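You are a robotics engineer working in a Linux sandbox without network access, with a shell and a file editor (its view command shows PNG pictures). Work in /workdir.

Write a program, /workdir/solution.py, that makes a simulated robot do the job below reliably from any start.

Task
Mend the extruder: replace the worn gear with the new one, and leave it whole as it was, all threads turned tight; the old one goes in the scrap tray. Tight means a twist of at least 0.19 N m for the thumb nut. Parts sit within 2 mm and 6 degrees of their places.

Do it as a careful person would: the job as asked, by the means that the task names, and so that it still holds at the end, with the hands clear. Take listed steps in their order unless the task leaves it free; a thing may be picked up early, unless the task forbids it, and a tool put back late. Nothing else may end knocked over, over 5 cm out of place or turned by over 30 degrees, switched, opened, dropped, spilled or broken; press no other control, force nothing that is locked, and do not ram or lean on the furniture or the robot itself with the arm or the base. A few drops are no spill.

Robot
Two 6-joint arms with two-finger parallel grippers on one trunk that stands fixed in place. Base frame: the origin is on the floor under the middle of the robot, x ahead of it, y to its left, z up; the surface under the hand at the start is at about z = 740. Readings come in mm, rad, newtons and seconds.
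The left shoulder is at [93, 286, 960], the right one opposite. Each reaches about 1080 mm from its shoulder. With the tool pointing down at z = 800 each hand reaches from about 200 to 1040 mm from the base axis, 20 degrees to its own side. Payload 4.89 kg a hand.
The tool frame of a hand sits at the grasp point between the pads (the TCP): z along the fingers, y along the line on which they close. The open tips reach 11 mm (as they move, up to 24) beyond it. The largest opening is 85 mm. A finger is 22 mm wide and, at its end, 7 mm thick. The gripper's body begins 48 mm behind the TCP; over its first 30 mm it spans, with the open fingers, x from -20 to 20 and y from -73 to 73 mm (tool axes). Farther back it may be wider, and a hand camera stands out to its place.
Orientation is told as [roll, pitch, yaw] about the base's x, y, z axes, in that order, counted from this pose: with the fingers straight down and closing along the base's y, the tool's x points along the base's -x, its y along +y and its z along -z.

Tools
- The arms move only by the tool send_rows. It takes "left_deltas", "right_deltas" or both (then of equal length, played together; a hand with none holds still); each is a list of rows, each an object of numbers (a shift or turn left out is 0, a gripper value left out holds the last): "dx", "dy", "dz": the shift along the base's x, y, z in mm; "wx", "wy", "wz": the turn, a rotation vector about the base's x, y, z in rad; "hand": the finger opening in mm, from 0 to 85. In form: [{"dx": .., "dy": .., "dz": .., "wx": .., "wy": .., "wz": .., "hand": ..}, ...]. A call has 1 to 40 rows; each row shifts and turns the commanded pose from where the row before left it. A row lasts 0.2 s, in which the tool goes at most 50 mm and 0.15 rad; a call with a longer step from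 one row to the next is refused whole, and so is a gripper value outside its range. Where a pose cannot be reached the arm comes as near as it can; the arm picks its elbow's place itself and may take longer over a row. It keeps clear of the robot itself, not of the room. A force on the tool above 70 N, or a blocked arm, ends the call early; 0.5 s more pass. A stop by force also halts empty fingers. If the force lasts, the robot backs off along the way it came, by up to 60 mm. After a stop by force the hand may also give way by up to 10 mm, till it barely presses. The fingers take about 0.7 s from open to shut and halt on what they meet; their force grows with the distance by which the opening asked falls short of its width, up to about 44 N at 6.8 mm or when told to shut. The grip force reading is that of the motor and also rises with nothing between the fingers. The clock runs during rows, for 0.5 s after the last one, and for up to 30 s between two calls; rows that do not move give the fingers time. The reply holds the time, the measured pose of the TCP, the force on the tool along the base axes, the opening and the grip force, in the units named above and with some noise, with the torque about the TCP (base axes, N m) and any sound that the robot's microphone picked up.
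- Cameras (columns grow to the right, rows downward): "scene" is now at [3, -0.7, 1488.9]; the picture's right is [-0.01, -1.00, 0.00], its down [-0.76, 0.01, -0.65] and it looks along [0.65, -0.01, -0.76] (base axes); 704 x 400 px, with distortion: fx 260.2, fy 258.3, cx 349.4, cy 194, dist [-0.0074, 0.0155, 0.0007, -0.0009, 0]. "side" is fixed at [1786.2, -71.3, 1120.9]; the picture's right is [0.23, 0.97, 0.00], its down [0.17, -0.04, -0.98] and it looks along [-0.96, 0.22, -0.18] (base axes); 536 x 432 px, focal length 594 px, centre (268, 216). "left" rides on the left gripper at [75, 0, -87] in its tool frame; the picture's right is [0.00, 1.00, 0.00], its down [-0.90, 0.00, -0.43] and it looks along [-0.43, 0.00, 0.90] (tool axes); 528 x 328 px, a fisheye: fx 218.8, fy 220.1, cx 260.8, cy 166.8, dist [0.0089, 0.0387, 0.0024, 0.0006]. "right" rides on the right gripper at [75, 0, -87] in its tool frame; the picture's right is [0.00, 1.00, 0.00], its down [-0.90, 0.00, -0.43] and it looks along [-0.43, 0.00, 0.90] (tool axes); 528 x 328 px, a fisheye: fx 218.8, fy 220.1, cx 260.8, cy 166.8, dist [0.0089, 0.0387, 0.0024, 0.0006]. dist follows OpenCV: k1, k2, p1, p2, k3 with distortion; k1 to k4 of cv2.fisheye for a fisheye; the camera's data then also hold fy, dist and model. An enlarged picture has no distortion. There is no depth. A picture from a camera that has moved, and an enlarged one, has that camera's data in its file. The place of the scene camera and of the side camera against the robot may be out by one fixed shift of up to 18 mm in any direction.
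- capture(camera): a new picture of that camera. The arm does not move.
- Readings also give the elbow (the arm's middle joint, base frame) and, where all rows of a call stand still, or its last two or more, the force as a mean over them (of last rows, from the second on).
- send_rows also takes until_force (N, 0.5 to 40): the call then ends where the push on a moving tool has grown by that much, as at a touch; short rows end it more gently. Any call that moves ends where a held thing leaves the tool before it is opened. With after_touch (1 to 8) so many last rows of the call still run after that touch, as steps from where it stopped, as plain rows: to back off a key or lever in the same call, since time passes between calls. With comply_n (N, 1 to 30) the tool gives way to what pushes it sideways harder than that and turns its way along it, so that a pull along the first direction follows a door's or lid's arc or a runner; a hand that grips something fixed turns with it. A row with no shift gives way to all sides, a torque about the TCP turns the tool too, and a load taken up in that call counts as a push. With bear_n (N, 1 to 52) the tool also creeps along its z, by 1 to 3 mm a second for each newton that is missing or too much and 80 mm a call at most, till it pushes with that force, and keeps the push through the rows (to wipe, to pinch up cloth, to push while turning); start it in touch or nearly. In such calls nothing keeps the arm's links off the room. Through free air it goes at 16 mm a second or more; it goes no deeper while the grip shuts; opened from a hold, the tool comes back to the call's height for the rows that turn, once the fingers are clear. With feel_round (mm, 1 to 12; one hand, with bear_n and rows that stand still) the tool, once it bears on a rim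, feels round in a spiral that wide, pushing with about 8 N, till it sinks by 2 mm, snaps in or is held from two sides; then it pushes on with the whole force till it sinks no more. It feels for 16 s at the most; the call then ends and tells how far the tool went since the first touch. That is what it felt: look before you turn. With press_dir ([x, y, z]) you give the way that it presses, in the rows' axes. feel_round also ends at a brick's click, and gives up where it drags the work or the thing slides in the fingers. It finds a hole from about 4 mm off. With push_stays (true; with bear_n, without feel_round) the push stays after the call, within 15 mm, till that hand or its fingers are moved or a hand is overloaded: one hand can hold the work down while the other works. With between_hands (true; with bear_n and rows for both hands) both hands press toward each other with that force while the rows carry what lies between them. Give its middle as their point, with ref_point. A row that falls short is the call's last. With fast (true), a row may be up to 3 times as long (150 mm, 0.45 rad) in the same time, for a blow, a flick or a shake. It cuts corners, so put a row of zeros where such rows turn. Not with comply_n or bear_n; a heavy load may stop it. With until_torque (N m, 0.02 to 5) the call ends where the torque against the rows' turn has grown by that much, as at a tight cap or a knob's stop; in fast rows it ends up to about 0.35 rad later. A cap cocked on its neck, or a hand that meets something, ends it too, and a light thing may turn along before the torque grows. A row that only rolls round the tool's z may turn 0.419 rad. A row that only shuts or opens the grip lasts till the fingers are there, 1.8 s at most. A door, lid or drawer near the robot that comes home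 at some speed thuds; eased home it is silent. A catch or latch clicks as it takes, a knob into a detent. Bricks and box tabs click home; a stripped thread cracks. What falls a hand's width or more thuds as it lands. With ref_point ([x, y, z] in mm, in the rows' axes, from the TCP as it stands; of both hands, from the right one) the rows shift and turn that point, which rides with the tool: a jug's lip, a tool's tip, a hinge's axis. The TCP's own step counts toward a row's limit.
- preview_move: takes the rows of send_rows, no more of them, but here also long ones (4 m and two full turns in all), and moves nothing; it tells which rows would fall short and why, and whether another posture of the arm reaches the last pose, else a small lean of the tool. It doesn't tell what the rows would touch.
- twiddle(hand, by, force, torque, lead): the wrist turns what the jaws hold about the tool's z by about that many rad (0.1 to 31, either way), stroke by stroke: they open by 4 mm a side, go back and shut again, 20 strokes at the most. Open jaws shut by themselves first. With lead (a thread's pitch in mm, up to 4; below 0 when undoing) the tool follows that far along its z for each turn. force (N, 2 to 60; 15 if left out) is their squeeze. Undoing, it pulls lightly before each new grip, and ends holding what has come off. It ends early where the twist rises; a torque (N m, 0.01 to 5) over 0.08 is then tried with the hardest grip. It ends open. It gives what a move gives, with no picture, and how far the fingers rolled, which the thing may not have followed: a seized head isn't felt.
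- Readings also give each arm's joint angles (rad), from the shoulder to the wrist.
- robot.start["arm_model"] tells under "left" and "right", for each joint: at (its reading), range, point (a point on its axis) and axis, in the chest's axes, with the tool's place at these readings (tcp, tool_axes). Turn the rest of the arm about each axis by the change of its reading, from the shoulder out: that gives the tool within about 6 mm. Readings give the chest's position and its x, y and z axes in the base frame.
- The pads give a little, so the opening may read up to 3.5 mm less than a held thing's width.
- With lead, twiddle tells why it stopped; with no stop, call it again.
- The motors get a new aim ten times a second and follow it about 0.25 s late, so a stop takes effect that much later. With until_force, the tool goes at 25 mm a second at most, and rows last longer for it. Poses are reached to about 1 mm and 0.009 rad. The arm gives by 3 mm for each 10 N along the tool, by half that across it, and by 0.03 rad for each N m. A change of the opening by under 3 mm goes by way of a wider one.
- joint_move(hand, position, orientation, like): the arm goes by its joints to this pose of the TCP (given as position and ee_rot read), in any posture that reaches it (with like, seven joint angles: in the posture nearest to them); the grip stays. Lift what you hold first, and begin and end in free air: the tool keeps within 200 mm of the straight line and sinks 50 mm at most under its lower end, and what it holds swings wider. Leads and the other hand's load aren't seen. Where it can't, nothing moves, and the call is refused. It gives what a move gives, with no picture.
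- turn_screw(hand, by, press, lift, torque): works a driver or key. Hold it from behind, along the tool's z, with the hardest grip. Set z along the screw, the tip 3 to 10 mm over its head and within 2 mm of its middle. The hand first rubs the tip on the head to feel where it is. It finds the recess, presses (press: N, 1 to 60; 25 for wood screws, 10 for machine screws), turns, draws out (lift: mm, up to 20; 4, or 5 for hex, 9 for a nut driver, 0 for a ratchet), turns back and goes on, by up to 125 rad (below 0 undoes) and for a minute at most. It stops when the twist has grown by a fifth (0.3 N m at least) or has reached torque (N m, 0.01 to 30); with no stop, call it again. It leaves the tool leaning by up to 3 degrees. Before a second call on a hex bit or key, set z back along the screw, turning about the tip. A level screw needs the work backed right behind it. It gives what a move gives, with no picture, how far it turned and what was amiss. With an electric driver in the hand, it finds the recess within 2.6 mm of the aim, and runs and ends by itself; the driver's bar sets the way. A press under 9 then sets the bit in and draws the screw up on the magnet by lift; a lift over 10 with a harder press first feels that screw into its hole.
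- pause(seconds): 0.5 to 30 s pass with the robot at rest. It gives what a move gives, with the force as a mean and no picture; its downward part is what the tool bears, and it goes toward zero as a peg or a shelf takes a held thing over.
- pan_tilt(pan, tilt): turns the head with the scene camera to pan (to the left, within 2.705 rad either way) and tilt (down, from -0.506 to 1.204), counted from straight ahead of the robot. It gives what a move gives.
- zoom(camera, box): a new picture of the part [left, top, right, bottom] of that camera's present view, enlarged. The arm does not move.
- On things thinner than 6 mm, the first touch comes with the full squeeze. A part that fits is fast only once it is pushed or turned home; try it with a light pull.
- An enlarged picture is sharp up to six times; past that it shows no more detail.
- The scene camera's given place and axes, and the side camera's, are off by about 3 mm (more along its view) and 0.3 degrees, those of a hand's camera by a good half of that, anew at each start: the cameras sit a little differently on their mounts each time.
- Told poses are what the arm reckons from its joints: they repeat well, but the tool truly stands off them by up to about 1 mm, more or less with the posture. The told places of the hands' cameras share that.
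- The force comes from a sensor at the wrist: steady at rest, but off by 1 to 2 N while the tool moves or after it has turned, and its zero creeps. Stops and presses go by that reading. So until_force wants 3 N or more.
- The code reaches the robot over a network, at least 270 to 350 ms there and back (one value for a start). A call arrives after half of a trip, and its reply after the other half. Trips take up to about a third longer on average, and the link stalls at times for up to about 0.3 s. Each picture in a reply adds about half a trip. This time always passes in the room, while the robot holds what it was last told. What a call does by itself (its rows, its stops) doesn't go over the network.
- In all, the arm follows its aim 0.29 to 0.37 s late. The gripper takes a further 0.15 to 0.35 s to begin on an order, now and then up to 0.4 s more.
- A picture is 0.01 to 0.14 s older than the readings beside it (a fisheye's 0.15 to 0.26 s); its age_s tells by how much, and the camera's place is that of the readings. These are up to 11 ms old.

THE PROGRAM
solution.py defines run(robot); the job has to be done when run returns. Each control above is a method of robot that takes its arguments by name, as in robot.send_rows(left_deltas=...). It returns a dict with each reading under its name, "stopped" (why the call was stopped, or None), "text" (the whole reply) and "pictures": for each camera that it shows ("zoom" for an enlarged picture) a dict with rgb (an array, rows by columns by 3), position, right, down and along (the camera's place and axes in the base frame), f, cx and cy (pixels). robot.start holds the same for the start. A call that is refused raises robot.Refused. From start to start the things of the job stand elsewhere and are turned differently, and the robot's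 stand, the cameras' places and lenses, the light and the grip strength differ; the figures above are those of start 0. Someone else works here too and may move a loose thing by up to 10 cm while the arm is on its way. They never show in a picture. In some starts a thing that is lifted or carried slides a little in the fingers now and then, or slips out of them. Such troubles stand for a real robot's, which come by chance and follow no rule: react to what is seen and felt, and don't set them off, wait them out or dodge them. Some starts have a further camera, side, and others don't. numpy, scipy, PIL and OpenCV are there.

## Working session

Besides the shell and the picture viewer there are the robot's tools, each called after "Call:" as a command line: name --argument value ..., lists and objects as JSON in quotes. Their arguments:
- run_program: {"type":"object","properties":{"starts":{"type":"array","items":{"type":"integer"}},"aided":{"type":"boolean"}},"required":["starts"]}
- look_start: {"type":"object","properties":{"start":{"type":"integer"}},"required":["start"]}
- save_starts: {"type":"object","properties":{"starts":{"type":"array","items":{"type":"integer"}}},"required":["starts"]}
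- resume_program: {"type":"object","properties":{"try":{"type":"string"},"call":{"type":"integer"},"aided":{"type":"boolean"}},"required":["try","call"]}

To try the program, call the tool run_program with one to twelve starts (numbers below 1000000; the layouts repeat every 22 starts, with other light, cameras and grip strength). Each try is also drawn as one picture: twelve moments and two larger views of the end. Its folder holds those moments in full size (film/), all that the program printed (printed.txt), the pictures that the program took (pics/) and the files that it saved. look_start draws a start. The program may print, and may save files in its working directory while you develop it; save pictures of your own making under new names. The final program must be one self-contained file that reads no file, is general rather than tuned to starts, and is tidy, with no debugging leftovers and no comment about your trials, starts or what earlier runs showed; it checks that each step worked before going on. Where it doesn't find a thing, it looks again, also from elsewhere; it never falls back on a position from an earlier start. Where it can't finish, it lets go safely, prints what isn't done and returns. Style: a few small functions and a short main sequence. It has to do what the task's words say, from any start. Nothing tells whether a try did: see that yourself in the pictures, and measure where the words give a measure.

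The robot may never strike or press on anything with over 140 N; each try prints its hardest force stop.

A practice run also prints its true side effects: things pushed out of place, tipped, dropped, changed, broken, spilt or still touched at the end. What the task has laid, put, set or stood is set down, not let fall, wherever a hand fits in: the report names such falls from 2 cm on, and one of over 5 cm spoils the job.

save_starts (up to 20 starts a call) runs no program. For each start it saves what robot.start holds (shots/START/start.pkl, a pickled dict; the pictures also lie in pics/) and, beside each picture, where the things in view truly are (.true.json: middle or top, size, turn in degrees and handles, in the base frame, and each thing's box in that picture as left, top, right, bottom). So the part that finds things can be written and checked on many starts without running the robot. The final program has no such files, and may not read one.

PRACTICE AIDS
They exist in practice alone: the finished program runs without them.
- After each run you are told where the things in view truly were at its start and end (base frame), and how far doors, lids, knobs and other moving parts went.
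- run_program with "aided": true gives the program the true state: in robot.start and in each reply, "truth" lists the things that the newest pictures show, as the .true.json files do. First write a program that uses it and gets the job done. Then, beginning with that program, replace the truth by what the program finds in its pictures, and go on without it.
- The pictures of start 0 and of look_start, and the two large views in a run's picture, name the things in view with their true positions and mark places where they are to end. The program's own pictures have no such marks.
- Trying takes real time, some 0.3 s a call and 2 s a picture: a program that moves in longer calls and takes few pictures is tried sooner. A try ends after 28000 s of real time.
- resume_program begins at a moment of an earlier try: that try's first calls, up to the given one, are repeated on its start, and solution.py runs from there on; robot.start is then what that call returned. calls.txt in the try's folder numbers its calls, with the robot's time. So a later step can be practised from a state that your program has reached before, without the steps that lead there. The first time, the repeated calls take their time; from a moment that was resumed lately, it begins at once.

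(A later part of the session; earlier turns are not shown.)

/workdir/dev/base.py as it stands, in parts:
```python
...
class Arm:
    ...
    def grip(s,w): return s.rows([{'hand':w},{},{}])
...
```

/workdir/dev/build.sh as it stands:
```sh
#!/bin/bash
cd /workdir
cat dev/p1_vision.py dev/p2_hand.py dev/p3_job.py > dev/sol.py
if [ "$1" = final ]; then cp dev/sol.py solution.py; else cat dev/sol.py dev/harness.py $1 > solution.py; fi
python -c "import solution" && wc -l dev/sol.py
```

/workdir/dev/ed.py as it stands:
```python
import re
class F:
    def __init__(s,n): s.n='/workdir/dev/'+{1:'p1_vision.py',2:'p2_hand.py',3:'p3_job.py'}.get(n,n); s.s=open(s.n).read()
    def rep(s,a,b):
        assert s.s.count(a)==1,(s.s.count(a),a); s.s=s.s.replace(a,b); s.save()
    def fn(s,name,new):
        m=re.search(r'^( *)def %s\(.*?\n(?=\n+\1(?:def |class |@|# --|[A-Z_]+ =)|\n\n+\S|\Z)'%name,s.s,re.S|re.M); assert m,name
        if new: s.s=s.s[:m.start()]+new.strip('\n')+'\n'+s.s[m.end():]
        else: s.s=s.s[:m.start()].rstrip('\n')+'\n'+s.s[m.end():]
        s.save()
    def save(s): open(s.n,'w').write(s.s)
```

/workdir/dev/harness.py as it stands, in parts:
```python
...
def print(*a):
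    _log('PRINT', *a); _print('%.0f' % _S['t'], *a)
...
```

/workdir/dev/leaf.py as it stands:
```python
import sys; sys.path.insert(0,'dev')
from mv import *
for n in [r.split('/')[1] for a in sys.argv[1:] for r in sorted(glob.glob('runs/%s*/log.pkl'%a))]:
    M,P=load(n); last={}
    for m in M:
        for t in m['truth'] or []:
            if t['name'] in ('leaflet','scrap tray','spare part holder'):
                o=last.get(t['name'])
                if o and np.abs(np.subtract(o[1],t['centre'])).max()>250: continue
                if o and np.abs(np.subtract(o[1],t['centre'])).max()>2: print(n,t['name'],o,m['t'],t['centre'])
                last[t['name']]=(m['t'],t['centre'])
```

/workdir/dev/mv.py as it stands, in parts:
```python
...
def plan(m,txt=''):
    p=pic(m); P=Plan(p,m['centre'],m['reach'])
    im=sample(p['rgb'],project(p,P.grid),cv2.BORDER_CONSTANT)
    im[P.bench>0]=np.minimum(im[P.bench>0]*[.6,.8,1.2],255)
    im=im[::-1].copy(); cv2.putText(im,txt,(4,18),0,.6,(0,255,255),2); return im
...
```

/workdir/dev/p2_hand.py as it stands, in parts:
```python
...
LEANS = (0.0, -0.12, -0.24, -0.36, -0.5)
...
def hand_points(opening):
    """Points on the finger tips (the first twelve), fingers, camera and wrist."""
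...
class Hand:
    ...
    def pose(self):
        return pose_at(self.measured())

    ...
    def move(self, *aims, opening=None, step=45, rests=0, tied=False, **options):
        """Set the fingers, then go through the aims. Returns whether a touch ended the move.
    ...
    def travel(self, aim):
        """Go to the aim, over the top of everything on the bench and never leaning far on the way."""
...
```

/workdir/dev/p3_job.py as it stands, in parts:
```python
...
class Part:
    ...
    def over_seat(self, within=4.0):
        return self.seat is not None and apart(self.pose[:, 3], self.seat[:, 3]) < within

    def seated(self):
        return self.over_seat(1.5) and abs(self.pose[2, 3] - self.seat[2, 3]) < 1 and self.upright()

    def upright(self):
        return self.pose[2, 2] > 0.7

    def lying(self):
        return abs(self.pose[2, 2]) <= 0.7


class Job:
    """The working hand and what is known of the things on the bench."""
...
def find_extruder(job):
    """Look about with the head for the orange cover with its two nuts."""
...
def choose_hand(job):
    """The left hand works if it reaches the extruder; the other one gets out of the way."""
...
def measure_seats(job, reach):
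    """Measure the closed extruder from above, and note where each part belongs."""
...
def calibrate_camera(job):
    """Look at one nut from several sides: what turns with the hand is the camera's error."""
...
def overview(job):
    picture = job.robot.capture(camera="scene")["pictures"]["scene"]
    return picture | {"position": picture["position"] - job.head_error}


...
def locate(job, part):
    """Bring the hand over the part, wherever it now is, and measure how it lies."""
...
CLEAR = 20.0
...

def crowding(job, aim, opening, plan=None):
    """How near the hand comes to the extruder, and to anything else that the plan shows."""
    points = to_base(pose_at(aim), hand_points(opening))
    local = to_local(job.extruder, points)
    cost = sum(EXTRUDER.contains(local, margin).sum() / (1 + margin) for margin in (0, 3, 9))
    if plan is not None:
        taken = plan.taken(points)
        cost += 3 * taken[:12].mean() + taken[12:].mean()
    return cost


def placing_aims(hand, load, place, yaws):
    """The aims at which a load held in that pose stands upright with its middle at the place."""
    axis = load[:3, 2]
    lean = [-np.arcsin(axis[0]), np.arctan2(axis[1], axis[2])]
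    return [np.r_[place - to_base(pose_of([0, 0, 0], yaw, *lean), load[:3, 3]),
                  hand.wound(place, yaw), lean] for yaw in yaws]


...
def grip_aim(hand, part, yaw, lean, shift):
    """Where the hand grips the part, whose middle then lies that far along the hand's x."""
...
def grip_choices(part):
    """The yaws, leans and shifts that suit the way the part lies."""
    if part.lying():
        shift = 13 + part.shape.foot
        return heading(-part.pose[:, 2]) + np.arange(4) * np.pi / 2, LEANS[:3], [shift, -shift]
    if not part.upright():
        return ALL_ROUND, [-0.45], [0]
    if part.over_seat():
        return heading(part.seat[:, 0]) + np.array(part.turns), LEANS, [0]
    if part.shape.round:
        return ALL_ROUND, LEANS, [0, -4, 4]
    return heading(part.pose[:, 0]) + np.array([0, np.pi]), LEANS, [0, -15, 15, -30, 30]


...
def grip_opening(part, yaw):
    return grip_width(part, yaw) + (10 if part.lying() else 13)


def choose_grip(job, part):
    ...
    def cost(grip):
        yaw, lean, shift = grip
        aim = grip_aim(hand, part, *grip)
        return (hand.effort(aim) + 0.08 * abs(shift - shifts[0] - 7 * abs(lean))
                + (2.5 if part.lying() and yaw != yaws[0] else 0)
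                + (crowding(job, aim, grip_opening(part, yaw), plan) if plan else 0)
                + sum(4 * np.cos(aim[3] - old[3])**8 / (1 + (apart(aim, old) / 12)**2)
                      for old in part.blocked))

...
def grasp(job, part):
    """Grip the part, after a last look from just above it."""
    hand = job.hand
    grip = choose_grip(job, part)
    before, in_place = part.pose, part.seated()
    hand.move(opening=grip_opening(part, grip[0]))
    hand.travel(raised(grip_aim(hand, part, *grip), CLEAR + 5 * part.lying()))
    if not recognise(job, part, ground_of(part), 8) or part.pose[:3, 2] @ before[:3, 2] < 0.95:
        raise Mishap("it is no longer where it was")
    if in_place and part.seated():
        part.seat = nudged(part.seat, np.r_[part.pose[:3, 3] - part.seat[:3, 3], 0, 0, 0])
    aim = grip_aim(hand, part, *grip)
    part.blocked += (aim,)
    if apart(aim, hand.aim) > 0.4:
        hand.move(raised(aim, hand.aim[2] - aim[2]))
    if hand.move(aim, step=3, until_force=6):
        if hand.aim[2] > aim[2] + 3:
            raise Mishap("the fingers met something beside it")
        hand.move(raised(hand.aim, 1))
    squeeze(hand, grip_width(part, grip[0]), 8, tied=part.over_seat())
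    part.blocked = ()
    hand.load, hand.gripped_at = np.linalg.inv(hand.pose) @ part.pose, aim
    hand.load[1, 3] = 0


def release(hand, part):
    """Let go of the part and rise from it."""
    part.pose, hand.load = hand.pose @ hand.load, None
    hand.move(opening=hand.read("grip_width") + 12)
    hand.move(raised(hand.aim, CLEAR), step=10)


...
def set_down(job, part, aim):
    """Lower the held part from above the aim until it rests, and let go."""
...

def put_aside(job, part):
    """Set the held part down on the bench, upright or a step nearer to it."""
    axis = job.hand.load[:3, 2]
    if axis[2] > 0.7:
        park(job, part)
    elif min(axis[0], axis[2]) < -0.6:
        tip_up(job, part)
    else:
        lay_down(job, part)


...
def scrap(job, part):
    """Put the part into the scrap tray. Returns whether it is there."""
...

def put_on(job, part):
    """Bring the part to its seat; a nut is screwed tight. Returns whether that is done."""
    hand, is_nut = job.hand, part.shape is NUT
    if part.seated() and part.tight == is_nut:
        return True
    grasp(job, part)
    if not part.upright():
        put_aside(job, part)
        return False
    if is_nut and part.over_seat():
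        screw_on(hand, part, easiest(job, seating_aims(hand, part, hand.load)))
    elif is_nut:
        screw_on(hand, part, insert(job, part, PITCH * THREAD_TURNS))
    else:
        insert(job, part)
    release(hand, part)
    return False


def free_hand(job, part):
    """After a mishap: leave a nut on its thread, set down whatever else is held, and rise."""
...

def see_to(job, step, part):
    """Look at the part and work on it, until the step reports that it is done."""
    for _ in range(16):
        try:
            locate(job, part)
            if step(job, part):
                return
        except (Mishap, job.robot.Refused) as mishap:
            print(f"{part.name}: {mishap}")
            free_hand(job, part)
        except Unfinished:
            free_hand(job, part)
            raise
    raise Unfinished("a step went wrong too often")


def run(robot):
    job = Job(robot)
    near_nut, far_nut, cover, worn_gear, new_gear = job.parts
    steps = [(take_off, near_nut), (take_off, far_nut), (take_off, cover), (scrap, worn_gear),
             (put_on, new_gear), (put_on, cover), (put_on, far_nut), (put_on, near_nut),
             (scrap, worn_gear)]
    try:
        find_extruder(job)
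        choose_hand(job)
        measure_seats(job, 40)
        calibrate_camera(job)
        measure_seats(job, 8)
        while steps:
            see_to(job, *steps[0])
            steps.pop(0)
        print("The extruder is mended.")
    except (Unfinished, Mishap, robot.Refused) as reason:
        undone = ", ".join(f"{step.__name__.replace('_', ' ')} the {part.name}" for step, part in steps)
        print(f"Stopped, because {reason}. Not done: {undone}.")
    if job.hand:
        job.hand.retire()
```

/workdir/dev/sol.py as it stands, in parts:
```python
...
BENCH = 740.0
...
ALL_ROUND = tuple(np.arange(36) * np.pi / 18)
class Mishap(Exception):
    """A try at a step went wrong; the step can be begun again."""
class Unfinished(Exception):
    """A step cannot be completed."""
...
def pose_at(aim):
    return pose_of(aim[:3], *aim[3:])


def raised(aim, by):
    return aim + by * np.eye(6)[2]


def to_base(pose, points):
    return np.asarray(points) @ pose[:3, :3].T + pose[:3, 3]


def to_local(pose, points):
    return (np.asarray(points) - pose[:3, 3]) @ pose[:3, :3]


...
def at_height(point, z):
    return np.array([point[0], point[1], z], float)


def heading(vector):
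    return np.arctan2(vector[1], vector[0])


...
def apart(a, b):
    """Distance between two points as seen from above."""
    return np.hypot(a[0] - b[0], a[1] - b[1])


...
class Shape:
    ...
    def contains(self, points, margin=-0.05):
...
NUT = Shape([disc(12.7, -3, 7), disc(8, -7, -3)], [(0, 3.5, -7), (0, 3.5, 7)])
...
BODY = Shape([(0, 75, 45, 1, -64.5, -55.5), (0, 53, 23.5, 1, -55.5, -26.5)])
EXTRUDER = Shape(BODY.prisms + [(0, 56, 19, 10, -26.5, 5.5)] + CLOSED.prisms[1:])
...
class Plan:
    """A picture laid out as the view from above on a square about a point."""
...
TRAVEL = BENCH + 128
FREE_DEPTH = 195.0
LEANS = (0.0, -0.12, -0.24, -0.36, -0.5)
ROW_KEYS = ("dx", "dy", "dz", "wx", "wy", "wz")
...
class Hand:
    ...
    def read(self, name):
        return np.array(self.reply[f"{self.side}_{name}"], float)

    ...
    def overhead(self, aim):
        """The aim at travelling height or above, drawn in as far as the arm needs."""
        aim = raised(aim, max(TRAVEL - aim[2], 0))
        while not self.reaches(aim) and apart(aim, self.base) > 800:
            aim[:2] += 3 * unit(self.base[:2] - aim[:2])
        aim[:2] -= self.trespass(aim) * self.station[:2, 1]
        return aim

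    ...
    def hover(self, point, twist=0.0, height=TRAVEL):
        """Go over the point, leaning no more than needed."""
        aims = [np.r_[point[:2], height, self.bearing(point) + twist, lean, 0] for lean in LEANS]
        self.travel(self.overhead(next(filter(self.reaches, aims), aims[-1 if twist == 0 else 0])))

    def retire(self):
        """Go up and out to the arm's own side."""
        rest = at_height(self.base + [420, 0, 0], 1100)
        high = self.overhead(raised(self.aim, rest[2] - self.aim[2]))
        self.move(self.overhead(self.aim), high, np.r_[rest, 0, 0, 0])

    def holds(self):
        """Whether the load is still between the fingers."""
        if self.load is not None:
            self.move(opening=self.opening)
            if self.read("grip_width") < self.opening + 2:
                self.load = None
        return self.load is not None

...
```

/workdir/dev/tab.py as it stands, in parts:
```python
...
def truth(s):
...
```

View /workdir/pics/a.png

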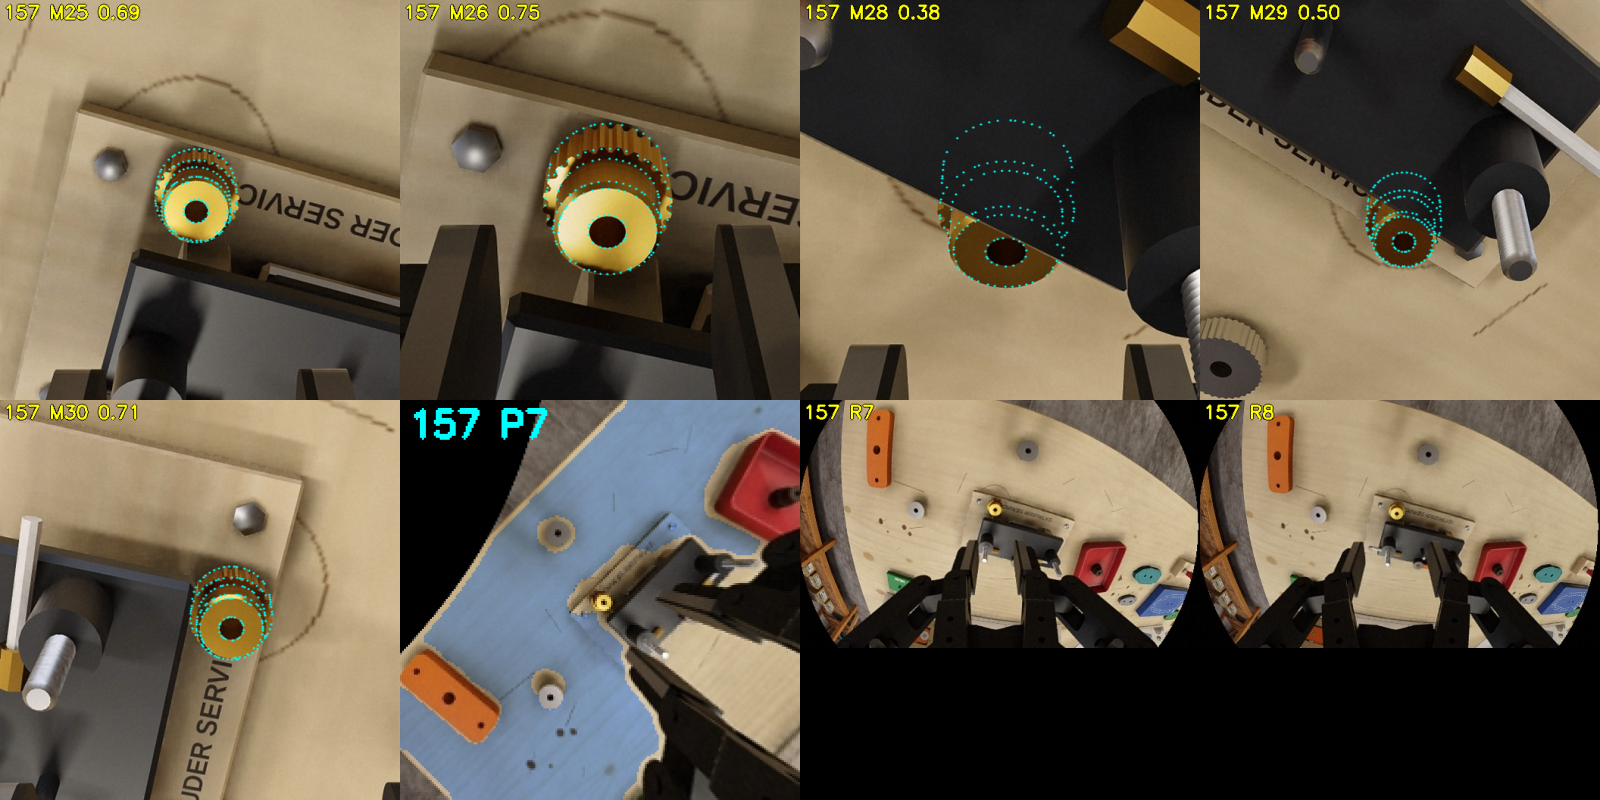

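```bash
cd /workdir; grep -c leant runs/019*/log.txt; python dev/leaf.py 019; grep -n "INJECT\|PRINT" runs/019_start165/log.txt | cut -c1-150
```

```text
runs/019_start140/log.txt:0
runs/019_start154/log.txt:0
runs/019_start157/log.txt:0
runs/019_start159/log.txt:0
runs/019_start160/log.txt:0
runs/019_start163/log.txt:0
runs/019_start164/log.txt:0
runs/019_start165/log.txt:0
runs/019_start171/log.txt:0
runs/019_start175/log.txt:0
019_start163 spare part holder (478.0, [548.0, 81.0, 750.0]) 494.2 [547.0, 76.0, 750.0]
221:  263.4 INJECT worn gear 4
224:  268.5 PRINT worn gear: injected drop
351:  364.3 INJECT new gear 3
354:  368.7 PRINT new gear: injected drop
502:  499.5 INJECT cover 3
505:  504.6 PRINT cover: injected drop
577:  554.6 INJECT far thumb nut 6
580:  560.0 PRINT far thumb nut: injected drop
717:  722.2 PRINT Stopped, because the far thumb nut was not found. Not done: put on the far thumb nut, put on the near thumb nut, scrap the worn gear
```

```bash
cd /workdir; python dev/lg.py 019_start140 630 690 | cut -c1-200 | head -50; python dev/lg.py 019_start175 470 500 | cut -c1-200;  python dev/lg.py 019_start175 710 750 | cut -c1-200
```

```text
 632.2 #270 n6 [744.4 41.6 867.7] y-0.33 F 0 0 0 w 50.4 g 0.2 
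 632.2 M54 NUT q 0.75 [742.14 33.73 747.78] tilt 178.5/173 yaw -179.8 
 632.2 POSE near nut [742.56 33.6 747.] tilt 180.0/172 yaw -8.5  TRUE nut [741.0 34.0 747.0] yaw 52.0 tilt 180
 632.2 > grasp near nut
 632.2 P19
 632.2 < choose_grip [5.41 -0.45 0.]
 636.8 #273 n1 h38.4 [744.4 41.8 867.6] y-0.33 F 0 0 0 w 38.5 g 0.1 
 640.4 #274 n13 [742.4 33.8 789.0] [-0.003 -0.45 -0.878] F 1 -2 0 w 38.5 g 0.0 
 640.4 M55 NUT q 0.82 [742.46 33.68 747.13] tilt 179.6/-41 yaw -168.8 
 640.4 POSE near nut [742.5 33.61 747.] tilt 180.0/-37 yaw 143.1  TRUE nut [741.0 34.0 747.0] yaw 52.0 tilt 180
 643.4 #276 n7 uf=6 [742.4 33.6 768.6] [-0.004 -0.45 -0.869] F 0 0 0 w 38.5 g 0.0 
 645.0 #277 n1 h17.4 [742.4 33.6 768.5] [-0.004 -0.45 -0.869] F 0 0 0 w 25.5 g 31.2 
 645.0 LOAD near nut [-9.3 0. -19.38] tilt 154.2/180 yaw -165.7
 645.0 > tip_up near nut
 645.0 P20
 645.0 < clear_spot [855.92 -71.77 740.]
 654.6 #279 n40 [855.1 -72.4 770.2] [-0.005 0.997 1.213] F -4 7 -2 w 25.5 g 30.9 
 656.0 #280 n2 [854.9 -72.5 769.9] [-0.003 0.997 1.215] F -3 7 -2 w 25.5 g 31.3 
 658.2 #281 n13 uf=4 [855.3 -72.6 763.0] [-0.003 0.997 1.213] F -1 0 1 w 25.5 g 31.6 TOUCH
 659.8 #282 n1 h37.5 [855.3 -72.6 763.0] [-0.003 0.997 1.213] F 0 0 0 w 37.7 g 0.1 
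 661.4 #283 n3 [855.7 -72.6 783.0] [-0.003 0.997 1.215] F 0 0 0 w 37.7 g 0.0 
 666.0 #284 n31 [837.1 -63.6 867.6] [-0.011 0.079 1.026] F -1 -2 3 w 37.7 g 0.0 
 666.0 PRINT near nut: the arm fell short of its aim
 666.0 > free_hand near nut
 667.6 #285 n1 h45.7 [837.0 -63.6 867.6] [-0.011 0.079 1.025] F -1 -2 3 w 45.5 g 0.0 
 669.2 #286 n3 [834.2 -62.6 867.5] [-0.011 0.079 1.025] F -1 -2 3 w 45.5 g 0.0 
 670.8 #287 n1 h50.0 [834.2 -62.6 867.4] [-0.011 0.079 1.025] F 0 -2 3 w 50.4 g 0.1 
 673.0 #288 n17 [832.4 -64.6 867.1] [-0.007 0.04 0.787] F 0 -2 3 w 50.4 g 0.1 
 673.0 PRINT near nut: the arm fell short of its aim
 673.0 > free_hand near nut
 674.6 #289 n1 h58.4 [832.4 -64.6 867.1] [-0.007 0.04 0.787] F 0 -2 3 w 58.5 g 0.0 
 676.1 #290 n3 [830.3 -63.4 868.5] [-0.007 0.04 0.787] F -1 -3 2 w 58.5 g 0.1 
 677.5 #291 n1 h50.0 [830.3 -63.4 868.4] [-0.007 0.04 0.787] F 0 -3 3 w 50.4 g 0.0 
 681.5 #292 n15 [847.2 -92.6 868.7] [-0.002 -0.119 -0.433] F 2 -6 2 w 50.4 g 0.2 
 681.5 M56 NUT q 0.87 [856.01 -70.81 747.52] tilt 0.3/7 yaw -1.6 
 681.5 POSE near nut [856.26 -70.84 747.] yaw -7.1  TRUE nut [855.0 -70.0 747.0] yaw 151.0 tilt 0
 681.5 > grasp near nut
 681.5 P21
 681.5 < choose_grip [5.76 -0.12 0.]
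 684.5 #295 n1 h38.8 [847.2 -92.7 868.7] [-0.002 -0.119 -0.433] F 2 -6 2 w 38.5 g 0.0 
 686.9 #296 n7 [856.4 -70.7 788.0] [0.0 -0.119 -0.525] F 3 -6 2 w 38.5 g 0.0 
 686.9 M57 NUT q 1.01 [856.13 -70.61 747.14] tilt 0.2/-28 yaw -2.1 
 686.9 POSE near nut [856.22 -70.67 747.] yaw -5.1  TRUE nut [855.0 -70.0 747.0] yaw 151.0 tilt 0
 689.9 #298 n7 uf=6 [856.1 -70.4 767.0] [0.0 -0.119 -0.525] F 0 0 1 w 38.5 g 0.0 
 470.1 #209 n1 h17.8 [929.6 151.3 867.8] y-0.091 F 0 1 1 w 17.6 g 0.2 
 471.6 #210 n1 h25.6 [929.5 151.6 867.6] y-0.091 F 0 1 0 w 25.7 g 0.1 
 473.1 #211 n3 [929.4 151.5 867.6] y-0.091 F 0 1 0 w 25.7 g 0.0 
 474.9 #212 n1 h50.0 [929.4 151.6 867.6] y-0.091 F 0 1 0 w 49.7 g 0.1 
 477.3 #213 n7 [756.0 202.0 867.8] y-0.114 F 0 0 0 w 49.7 g 0.1 
 477.3 M42 NUT q 0.62 [771.33 200.39 752.8] tilt 89.9/-7 yaw -78.7 
 477.3 POSE far nut [771.37 200.39 752.7] tilt 90.0/-7 yaw -7.2  TRUE nut [771.0 201.0 753.0] yaw -96.0 tilt 90
 477.3 > grasp far nut
 477.3 P17
 477.3 < choose_grip [6.16 0. 6.]
 481.3 #216 n1 h35.4 [756.1 201.9 867.7] y-0.114 F 0 0 -1 w 35.6 g 0.0 
 483.6 #217 n7 [766.1 201.2 796.0] y-0.122 F 0 0 0 w 35.6 g 0.1 
 483.6 M43 NUT q 0.75 [771.17 200.73 753.33] tilt 89.3/-6 yaw -42.0 
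 483.6 POSE far nut [771.49 200.76 752.7] tilt 90.0/-6 yaw -6.8  TRUE nut [771.0 201.0 753.0] yaw -96.0 tilt 90
 488.1 #219 n9 uf=6 [766.0 201.2 771.5] y-0.122 F 1 1 0 w 35.6 g 0.1 
 490.5 #220 n1 h17.4 [766.1 201.2 771.5] y-0.122 F 1 0 0 w 25.7 g 44.5 
 490.5 LOAD far nut [5.5 0. -18.77] tilt 89.7/1 yaw -21.8
 490.5 P18
 490.5 < clear_spot [909.88 -23.64 740.]
 495.2 #222 n20 [874.6 -5.2 849.4] y0.445 F 0 0 0 w 25.7 g 45.0 
 495.2 PRINT far nut: the arm fell short of its aim
 495.2 > free_hand far nut
 496.3 #223 n1 h17.4 [874.6 -5.0 849.3] y0.445 F 1 1 0 w 25.7 g 44.6 
 496.3 P19
 496.3 < clear_spot [893.88 318.36 740.]
 718.7 #307 n40 [907.1 -23.5 804.3] [-0.002 0.998 1.395] F -2 0 -1 w 25.7 g 44.8 
 720.3 #308 n3 [907.1 -23.7 770.8] [0.0 0.997 1.396] F -2 1 -1 w 25.7 g 45.2 
 722.2 #309 n14 uf=4 [907.5 -23.6 765.3] [-0.002 0.991 1.397] F 0 -2 1 w 25.7 g 44.4 TOUCH
 724.0 #310 n1 h37.7 [907.2 -23.5 765.4] [-0.002 0.991 1.393] F -1 0 2 w 37.3 g 0.1 
 725.5 #311 n3 [907.5 -23.4 785.5] [-0.002 0.998 1.395] F 0 -1 0 w 37.3 g 0.1 
 730.1 #312 n33 [872.9 -7.7 867.5] [-0.009 0.075 1.262] F 1 0 1 w 37.3 g 0.1 
 730.1 PRINT near nut: the arm fell short of its aim
 730.1 > free_hand near nut
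 731.4 #313 n1 h45.3 [872.9 -7.5 867.3] [-0.009 0.075 1.264] F 1 -1 2 w 45.1 g 0.2 
 733.0 #314 n3 [869.7 -6.4 867.3] [-0.009 0.075 1.264] F 1 0 2 w 45.1 g 0.1 
 734.5 #315 n1 h50.0 [869.7 -6.4 867.3] [-0.009 0.075 1.264] F 1 0 1 w 50.5 g 0.1 
 736.4 #316 n19 [868.6 -7.0 867.7] [-0.005 0.059 1.134] F 2 0 2 w 50.5 g 0.1 
 736.4 PRINT near nut: the arm fell short of its aim
 736.4 > free_hand near nut
 738.0 #317 n1 h58.5 [868.6 -7.0 867.8] [-0.005 0.059 1.134] F 2 0 2 w 58.3 g 0.0 
 739.5 #318 n3 [865.9 -5.2 867.6] [-0.005 0.059 1.134] F 0 0 2 w 58.3 g 0.1 
 741.0 #319 n1 h50.0 [865.9 -5.2 867.6] [-0.005 0.059 1.134] F 1 0 2 w 50.5 g 0.0 
 742.5 #320 n15 [868.6 -9.3 867.0] [-0.012 0.021 0.963] F 1 -1 1 w 50.5 g 0.2 
 742.5 PRINT near nut: the arm fell short of its aim
 742.5 > free_hand near nut
 743.8 #321 n1 h58.5 [868.6 -9.3 867.2] [-0.012 0.021 0.963] F 1 -1 1 w 58.3 g 0.0 
 745.4 #322 n3 [862.5 -6.4 867.8] [-0.012 0.021 0.963] F 2 -1 2 w 58.3 g 0.1 
 746.9 #323 n1 h50.0 [862.5 -6.4 867.7] [-0.012 0.021 0.963] F 1 -1 1 w 50.5 g 0.0 
```

```bash
cd /workdir; python dev/lg.py 019_start165 540 600 | cut -c1-200 | head -50; python dev/lg.py 019_start163 470 497 | cut -c1-200
```

```text
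 541.9 #240 n6 [732.8 113.4 868.2] y-0.253 F 0 2 -3 w 50.4 g 0.0 
 541.9 M48 NUT q 0.76 [732.83 112.81 746.41] tilt 1.2/-88 yaw -0.8 
 541.9 POSE far nut [732.62 112.78 747.] yaw -0.4  TRUE nut [732.0 113.0 747.0] yaw -53.0 tilt 0
 541.9 > grasp far nut
 541.9 P19
 541.9 < choose_grip [0.35 0. 0.]
 546.5 #243 n1 h38.8 [732.9 113.4 868.1] y-0.253 F 0 2 -3 w 39.2 g 0.2 
 549.4 #244 n9 [732.4 112.4 786.5] y0.351 F 1 4 -6 w 39.2 g 0.1 
 549.4 M49 NUT q 0.95 [732.62 112.86 746.21] tilt 1.0/-32 yaw -2.5 
 549.4 POSE far nut [732.27 112.66 747.] yaw -6.6  TRUE nut [732.0 113.0 747.0] yaw -53.0 tilt 0
 552.4 #246 n7 uf=6 [732.8 112.5 766.6] y0.351 F -1 0 0 w 39.2 g 0.1 
 554.6 #247 n1 h17.8 [732.7 112.5 766.5] y0.351 F -1 0 0 w 25.9 g 29.3 
 554.6 LOAD far nut [-0.39 0. -19.5] tilt 0.2/45 yaw -26.7
 554.6 > insert far nut
 554.6 INJECT far nut 6
 558.4 #248 n12 [896.9 114.3 867.5] y-0.265 F -1 -2 2 w 33.7 g 0.0 | heard: thud
 560.0 #249 n1 h17.8 [897.1 114.4 867.8] y-0.265 F -2 -2 2 w 17.6 g 0.1 | heard: thud
 560.0 PRINT far nut: injected drop
 560.0 > free_hand far nut
 561.3 #250 n1 h17.8 [897.1 114.4 867.8] y-0.265 F -2 -3 2 w 17.6 g 0.1 | heard: thud
 562.9 #251 n1 h25.6 [897.1 114.4 867.8] y-0.265 F -2 -3 2 w 25.6 g 0.0 
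 564.5 #252 n3 [897.1 114.4 867.8] y-0.265 F -2 -2 3 w 25.6 g 0.1 
 566.3 #253 n1 h50.0 [897.1 114.4 867.8] y-0.265 F -2 -2 2 w 50.4 g 0.0 
 568.5 #254 n6 [732.4 112.9 867.9] y-0.248 F -1 -2 2 w 50.4 g 0.1 
 568.5 M50 NUT q 0.10 [761.98 83.6 758.87] tilt 104.0/99 yaw -79.9 
 568.5 P20
 573.2 #257 n4 [781.6 59.8 867.6] y-0.298 F -1 -2 2 w 50.4 g 0.1 
 573.2 M51 NUT q 0.86 [784.99 60.93 746.68] tilt 1.2/-106 yaw -0.9 
 577.9 #259 n7 [631.1 165.9 867.7] y-0.203 F 0 -2 2 w 50.4 g 0.0 
 577.9 M52 NUT q 0.52 [621.96 177.03 754.53] tilt 102.7/-135 yaw 46.0 
 583.2 #261 n10 [945.7 132.4 868.0] [0.002 -0.115 -0.171] F 0 -2 1 w 50.4 g 0.1 
 583.2 M53 NUT q 0.45 [932.64 128.5 756.04] tilt 102.0/-134 yaw 44.8 
 589.1 #263 n13 [731.9 112.6 868.0] y1.253 F 0 1 -5 w 50.4 g 0.1 
 589.1 M54 NUT q 0.09 [750.21 81.05 755.29] tilt 104.5/-120 yaw 59.8 
 595.0 #265 n13 [895.4 115.3 867.4] y-0.201 F -1 -2 2 w 50.4 g 0.1 
 595.0 M55 NUT q 0.36 [867.75 114.61 819.73] tilt 100.3/-135 yaw 43.4 
 599.2 #267 n4 [836.3 175.1 868.2] y-0.14 F -1 -2 2 w 50.4 g 0.0 
 599.2 M56 NUT q 0.43 [811.79 199.05 821.42] tilt 103.6/133 yaw -48.2 
 473.2 #205 n9 [592.5 197.6 868.1] y-0.154 F -1 0 2 w 27.6 g 0.1 
 473.2 M41 COVER q 1.08 [593.65 198.27 744.64] tilt 0.7/97 yaw 170.2 
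 473.2 POSE cover [593.37 198.36 745.5] yaw -9.8  TRUE cover [594.0 198.0 745.0] yaw 170.0 tilt 0
 473.2 > grasp cover
 473.2 P15
 473.2 < choose_grip [-0.17 0. 0.]
 476.2 #208 n1 h51.0 [592.6 197.5 868.1] y-0.162 F 0 0 2 w 50.8 g 0.1 
 478.0 #209 n4 [593.6 198.1 784.8] y-0.171 F 0 0 2 w 50.8 g 0.0 
 478.0 M42 COVER q 1.08 [593.5 198.09 744.84] tilt 0.4/55 yaw -9.8 
 478.0 POSE cover [593.25 198.15 745.5] yaw -9.8  TRUE cover [594.0 198.0 745.0] yaw 170.0 tilt 0
 481.3 #211 n7 uf=6 [593.9 198.2 765.4] y-0.171 F 0 0 0 w 50.8 g 0.1 
 483.1 #212 n1 h30.0 [593.9 198.2 765.5] y-0.171 F -1 0 0 w 38.0 g 36.0 
 483.1 LOAD cover [-0.59 0. -20.] tilt 0.2/-135 yaw 0.0
 483.1 > insert cover
 486.3 #213 n18 [700.3 131.5 868.1] y-0.494 F 0 0 0 w 29.6 g 0.0 STOP stopped in row 12 (left hand): the held thing left the tool; the commanded pose is now the measured one 
 486.3 PRINT cover: stopped in row 12 (left hand): the held thing left the tool; the commanded pose is now the measured one
 486.3 > free_hand cover
 487.5 #214 n1 h30.0 [699.2 132.9 868.5] y-0.489 F 0 0 0 w 29.6 g 0.0 
 489.0 #215 n1 h37.6 [699.1 132.9 868.5] y-0.489 F 0 0 0 w 37.6 g 0.0 
 490.6 #216 n3 [699.2 132.9 868.5] y-0.489 F 0 0 0 w 37.6 g 0.0 
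 492.2 #217 n1 h50.0 [699.2 132.9 868.5] y-0.489 F 0 0 0 w 50.4 g 0.1 
 494.2 #218 n5 [593.5 198.6 867.9] y-0.157 F 0 0 0 w 50.4 g 0.1 
 494.2 M43 COVER q 0.25 [602.05 176.04 743.93] tilt 0.8/103 yaw 151.9 
 494.2 P16
```

View /workdir/runs/019_start165/film.png

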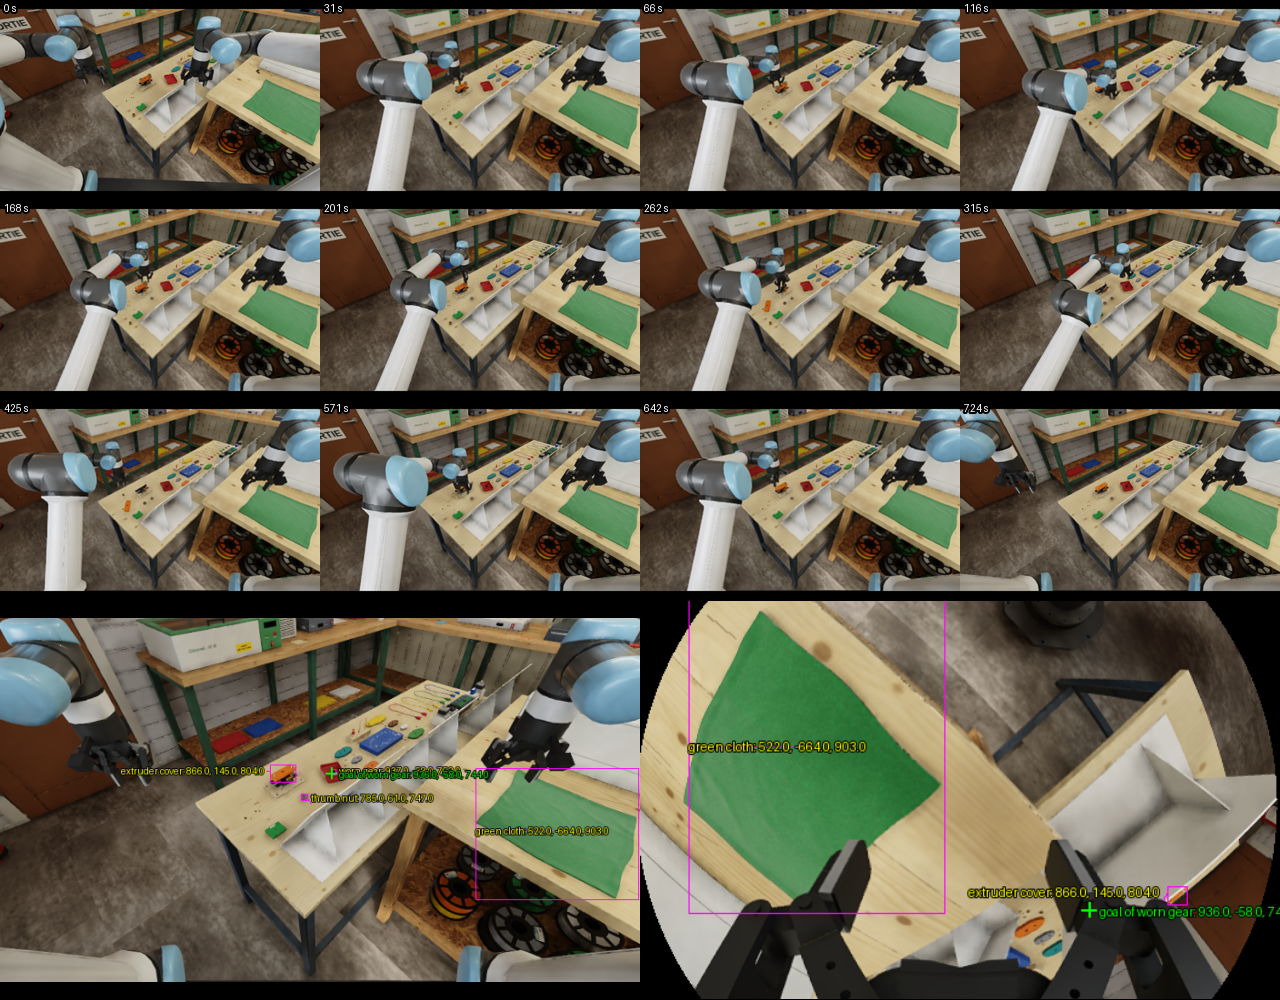

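```bash
cd /workdir/dev; cp p3_job.py /tmp/p3_019.py; cp p2_hand.py /tmp/p2_019.py; python - <<'E'
from ed import F
f=F(3)
f.fn('crowding','''
def crowding(job, aim, opening, plan=None):
    """How near the hand comes to the extruder, and to anything else that the plan shows."""
    points = to_base(pose_at(aim), hand_points(opening))
    local = to_local(job.extruder, points)
    cost = sum(weight * EXTRUDER.contains(local, margin).sum()
               for margin, weight in ((0, 1.0), (1.5, 0.7), (3, 0.25), (9, 0.1)))
    if plan is not None:
        taken = plan.taken(points)
        cost += 3 * taken[:12].mean() + taken[12:].mean()
    return cost


def out_of_sight(job, aim, part):
    """Whether the extruder's body stands between the hand's camera and the part."""
    sight = np.linspace(part.pose[:3, 3], to_base(pose_at(aim), job.hand.camera["position"]))
    return BODY.contains(to_local(job.extruder, sight)).any()
''')
f.rep('''    if not part.upright():
        return ALL_ROUND, [-0.45], [0]
    if part.over_seat():
        return heading(part.seat[:, 0]) + np.array(part.turns), LEANS, [0]
    if part.shape.round:
        return ALL_ROUND, LEANS, [0, -4, 4]
''','''    lengthwise = heading(part.seat[:, 0])
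    if not part.upright():
        return lengthwise + np.array(ALL_ROUND), [-0.45], [0]
    if part.over_seat():
        return lengthwise + np.array(part.turns), LEANS, [0]
    if part.shape.round:
        return lengthwise + np.array(ALL_ROUND), LEANS, [0, -4, 4]
''')
f.rep('''                + (2.5 if part.lying() and yaw != yaws[0] else 0)
''','''                + 2.5 * (part.lying() and yaw != yaws[0]) + 3 * out_of_sight(job, aim, part)
''')
f.rep('''    before, in_place = part.pose, part.seated()
    hand.move(opening=grip_opening(part, grip[0]))
    hand.travel(raised(grip_aim(hand, part, *grip), CLEAR + 5 * part.lying()))
''','''    before, in_place = part.pose, part.seated()
    aim = grip_aim(hand, part, *grip)
    part.blocked += (aim,)
    hand.move(opening=grip_opening(part, grip[0]))
    hand.travel(raised(aim, CLEAR + 5 * part.lying()))
''')
f.rep('''    aim = grip_aim(hand, part, *grip)
    part.blocked += (aim,)
    if apart(aim, hand.aim) > 0.4:''','''    aim = grip_aim(hand, part, *grip)
    if apart(aim, hand.aim) > 0.4:''')
E
cd /workdir; dev/build.sh; sed -n 1,30p dev/tab.py; dev/py <<'E'
from tab import truth
for s in range(22):
    try: T=truth(s)
    except Exception as e: print(s,e); continue
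    g=lambda n:[t for t in (T.values() if isinstance(T,dict) else T) if t['name']==n]
    print(s,[(t['centre'][:2],t['yaw']) for n in ('extruder cover',) for t in g(n)],[t['centre'] for n in ('new gear','scrap tray') for t in g(n)], round(apart(g('extruder cover')[0]['centre'],[93,286])))
E
```

```text
1212 dev/sol.py
import json,glob,pickle,os,sys
import numpy as np
def truth(s):
    T={}
    for c in ['scene','left','right','side']:
        f=f'shots/{s}/pics/000_{c}.true.json'
        if not os.path.exists(f): continue
        for t in json.load(open(f))['things']:
            k=(t['name'],tuple(t.get('centre',t.get('top'))))
            T[k]=t
    return list(T.values())
if __name__=='__main__':
  for s in sorted(int(x) for x in os.listdir('shots')):
    if not os.path.exists(f'shots/{s}/start.pkl'): continue
    d=pickle.load(open(f'shots/{s}/start.pkl','rb'))
    print(s,'L',d['left_position'],'R',d['right_position'],d['head pan, tilt'],list(d['pictures']))
    print('    '+'; '.join(f"{t['name']} {[int(v) for v in t.get('centre',t.get('top'))]} {int(t['yaw'])}" + (f" {t['size']}" if t['name'] in('scrap','scrap tray','extruder cover') else '') for t in sorted(truth(s),key=lambda t:t['name']) if t['name'] not in('thumb nut',)))
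0 [([795.0, 145.0], 135.0)] [[501.0, 188.0, 749.0]] 716
1 [([831.0, 39.0], 135.0)] [[704.0, -11.0, 749.0], [869.0, -144.0, 751.0]] 778
2 [([866.0, 145.0], 135.0)] [[737.0, 68.0, 749.0]] 786
3 [([704.0, -53.0], -135.0)] [[649.0, -59.0, 758.0], [839.0, 45.0, 751.0]] 699
4 [([866.0, 145.0], 135.0)] [[733.0, 92.0, 750.0]] 786
5 [([831.0, 39.0], 135.0)] [[738.0, -60.0, 749.0], [866.0, -132.0, 751.0]] 778
6 [([760.0, 39.0], 135.0)] [[457.0, 41.0, 749.0], [706.0, -88.0, 751.0]] 711
7 [([760.0, 39.0], 135.0)] [[712.0, -76.0, 749.0], [833.0, -157.0, 751.0]] 711
8 [([831.0, 180.0], 135.0)] [[631.0, 240.0, 749.0]] 746
9 [([795.0, 74.0], 135.0)] [[729.0, 57.0, 749.0], [774.0, -84.0, 751.0]] 733
10 [([831.0, -32.0], 135.0)] [[706.0, -32.0, 749.0], [805.0, -195.0, 751.0]] 804
11 [([866.0, 145.0], 135.0)] [[548.0, 193.0, 749.0]] 786
12 [([795.0, 74.0], 135.0)] [[691.0, -9.0, 749.0], [817.0, -138.0, 751.0]] 733
13 [([831.0, 180.0], 135.0)] [[635.0, 276.0, 749.0], [691.0, 135.0, 751.0]] 746
14 [([760.0, 39.0], 135.0)] [[619.0, 129.0, 749.0], [860.0, -143.0, 751.0]] 711
15 [([831.0, 39.0], 135.0)] [[634.0, 55.0, 749.0], [738.0, -18.0, 751.0]] 778
16 [([795.0, 74.0], 135.0)] [[638.0, 178.0, 749.0], [814.0, -106.0, 751.0]] 733
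17 [([795.0, 74.0], 135.0)] [[589.0, -16.0, 749.0], [761.0, -75.0, 751.0]] 733
18 [([795.0, 4.0], 135.0)] [[835.0, -95.0, 749.0], [730.0, -134.0, 751.0]] 757
19 [([831.0, 110.0], 135.0)] [[626.0, 99.0, 750.0]] 759
20 [([831.0, 110.0], 135.0)] [[701.0, 128.0, 749.0]] 759
21 [([902.0, 180.0], 135.0)] [[858.0, 275.0, 749.0]] 816
```

```bash
cd /workdir; grep -h "< clear_spot" runs/01[4-9]*/log.txt | tr -d '[]' | awk '{d=sqrt(($4-93)^2+($5-286)^2); print int(d/20)*20}' | sort -n | uniq -c | tr '\n' ';'; echo; for r in runs/01[4-9]*; do grep -B2 "< clear_spot" $r/log.txt | tr -d '[]' | awk -v r=$r '/clear_spot/&&/</{d=sqrt(($4-93)^2+($5-286)^2); if(d>805) print r,$1,int(d)}'; done
```

```text
      2 440;      3 480;     11 500;      5 520;      4 540;     11 560;     16 580;     28 600;     19 620;     24 640;     22 660;     12 680;      2 700;      9 720;      2 740;     12 760;      1 780;      1 800;      1 840;      3 860;
runs/018_start140 352.7 869
runs/019_start140 645.0 842
runs/019_start175 490.5 873
runs/019_start175 709.3 871
```

```bash
cd /workdir/dev; python - <<'E'
from ed import F
f=F(3)
f.fn('clear_spot','''
def clear_spot(job, room):
    """A point of bare bench near the extruder, in easy reach and with room around it."""
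    middle = at_height(job.extruder[:, 3], BENCH)
    for _ in range(2):
        plan = Plan(overview(job), middle, 380)
        free = plan.bench * ~EXTRUDER.contains(to_local(job.extruder, plan.grid), 15)
        for part in job.parts:
            if part.pose is not None:
                free[apart(plan.grid.T, part.pose[:, 3]).T < 15] = 0
        away, out = (apart(plan.grid.T, point).T for point in (middle, job.hand.base))
        rooms = cv2.distanceTransform(free, cv2.DIST_L2, 5) * plan.CELL * (out < EASY_REACH)
        merit = np.minimum(rooms, room + 35) - 0.2 * away - np.maximum(460 - out, 0)
        if rooms.max() > room:
            return plan.grid.reshape(-1, 3)[np.where(rooms > room, merit, -np.inf).argmax()]
        job.hand.hover(middle)
    raise Mishap("no clear spot shows on the bench")
''')
f.rep('''        except (Mishap, job.robot.Refused) as mishap:
            print(f"{part.name}: {mishap}")
            free_hand(job, part)
        except Unfinished:
            free_hand(job, part)
            raise
''','''        except job.troubles as trouble:
            print(f"{part.name}: {trouble}")
            with suppress(*job.troubles):
                free_hand(job, part)
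            if isinstance(trouble, Unfinished):
                raise
''')
E
grep -n "troubles\|Refused\|800" /workdir/dev/p[123]*.py
```

```text
/workdir/dev/p2_hand.py:102:        while not self.reaches(aim) and apart(aim, self.base) > 800:
/workdir/dev/p3_job.py:231:        places = [(apart(place, last) / 800 - bench, *place[:2]) for place, bench in patches
/workdir/dev/p3_job.py:637:        except job.troubles as trouble:
/workdir/dev/p3_job.py:639:            with suppress(*job.troubles):
/workdir/dev/p3_job.py:662:    except (Unfinished, Mishap, robot.Refused) as reason:
```

```bash
cd /workdir/dev; python - <<'E'
from ed import F
f=F(2)
f.rep('''FREE_DEPTH = 195.0
''','''EASY_REACH = 800.0
FREE_DEPTH = 195.0
''')
f.rep("apart(aim, self.base) > 800:","apart(aim, self.base) > EASY_REACH:")
f=F(3)
f.fn('see_to','''
def see_to(job, step, part):
    """Look at the part and work on it, until the step reports that it is done."""
    for _ in range(16):
        try:
            locate(job, part)
            if step(job, part):
                return
        except (Mishap, job.robot.Refused) as mishap:
            print(f"{part.name}: {mishap}")
            free_hand(job, part)
        except Unfinished:
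            free_hand(job, part)
            raise
    raise Unfinished("a step went wrong too often")
''')
f.fn('free_hand','''
def on_thread(hand, part):
    offset = to_local(part.seat, (hand.pose @ hand.load)[:3, 3])
    return part.shape is NUT and (np.abs(offset) < [4, 4, 9]).all()


def free_hand(job, part):
    """After a mishap: leave a nut on its thread, set down whatever else is held, and rise."""
    hand = job.hand
    for way in (put_aside, put_aside, put_back, release):
        with suppress(Mishap, job.robot.Refused):
            if hand.holds():
                (release if on_thread(hand, part) else way)(job, part)
            hand.move(opening=hand.read("grip_width") + 8)
            hand.travel(hand.overhead(hand.aim))
            hand.move(opening=50)
            return
    raise Unfinished("the hand does not come free")
''')
f.fn('release','''
def release(job, part):
    """Let go of the part and rise from it."""
    hand = job.hand
    part.pose, hand.load = hand.pose @ hand.load, None
    hand.move(opening=hand.read("grip_width") + 12)
    hand.move(raised(hand.aim, CLEAR), step=10)
''')
f.s=f.s.replace("release(hand, part)","release(job, part)"); f.save()
f.rep('''def put_aside(job, part):''','''def put_back(job, part):
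    set_down(job, part, job.hand.gripped_at)


def put_aside(job, part):''')
f.rep('''def put_on(job, part):''','''def check_on(job, part):
    """Make sure that a scrapped part is still in the tray. Returns whether it is."""
    return scrap(job, part)


def put_on(job, part):''')
f.fn('run','''
def run(robot):
    job = Job(robot)
    near_nut, far_nut, cover, worn_gear, new_gear = job.parts
    steps = [(take_off, near_nut), (take_off, far_nut), (take_off, cover), (scrap, worn_gear),
             (put_on, new_gear), (put_on, cover), (put_on, far_nut), (put_on, near_nut),
             (check_on, worn_gear)]
    try:
        find_extruder(job)
        choose_hand(job)
        measure_seats(job, 40)
        calibrate_camera(job)
        measure_seats(job, 8)
        while steps:
            see_to(job, *steps[0])
            steps.pop(0)
        print("The extruder is mended.")
    except (Unfinished, Mishap, robot.Refused) as reason:
        print(f"Stopped, because {reason}.")
        for step, part in steps:
            print(f"Not done: {step.__name__.replace('_', ' ')} the {part.name}")
    if job.hand:
        with suppress(Mishap, robot.Refused):
            job.hand.retire()
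''')
E
cd /workdir; dev/build.sh
```

```text
1226 dev/sol.py
```

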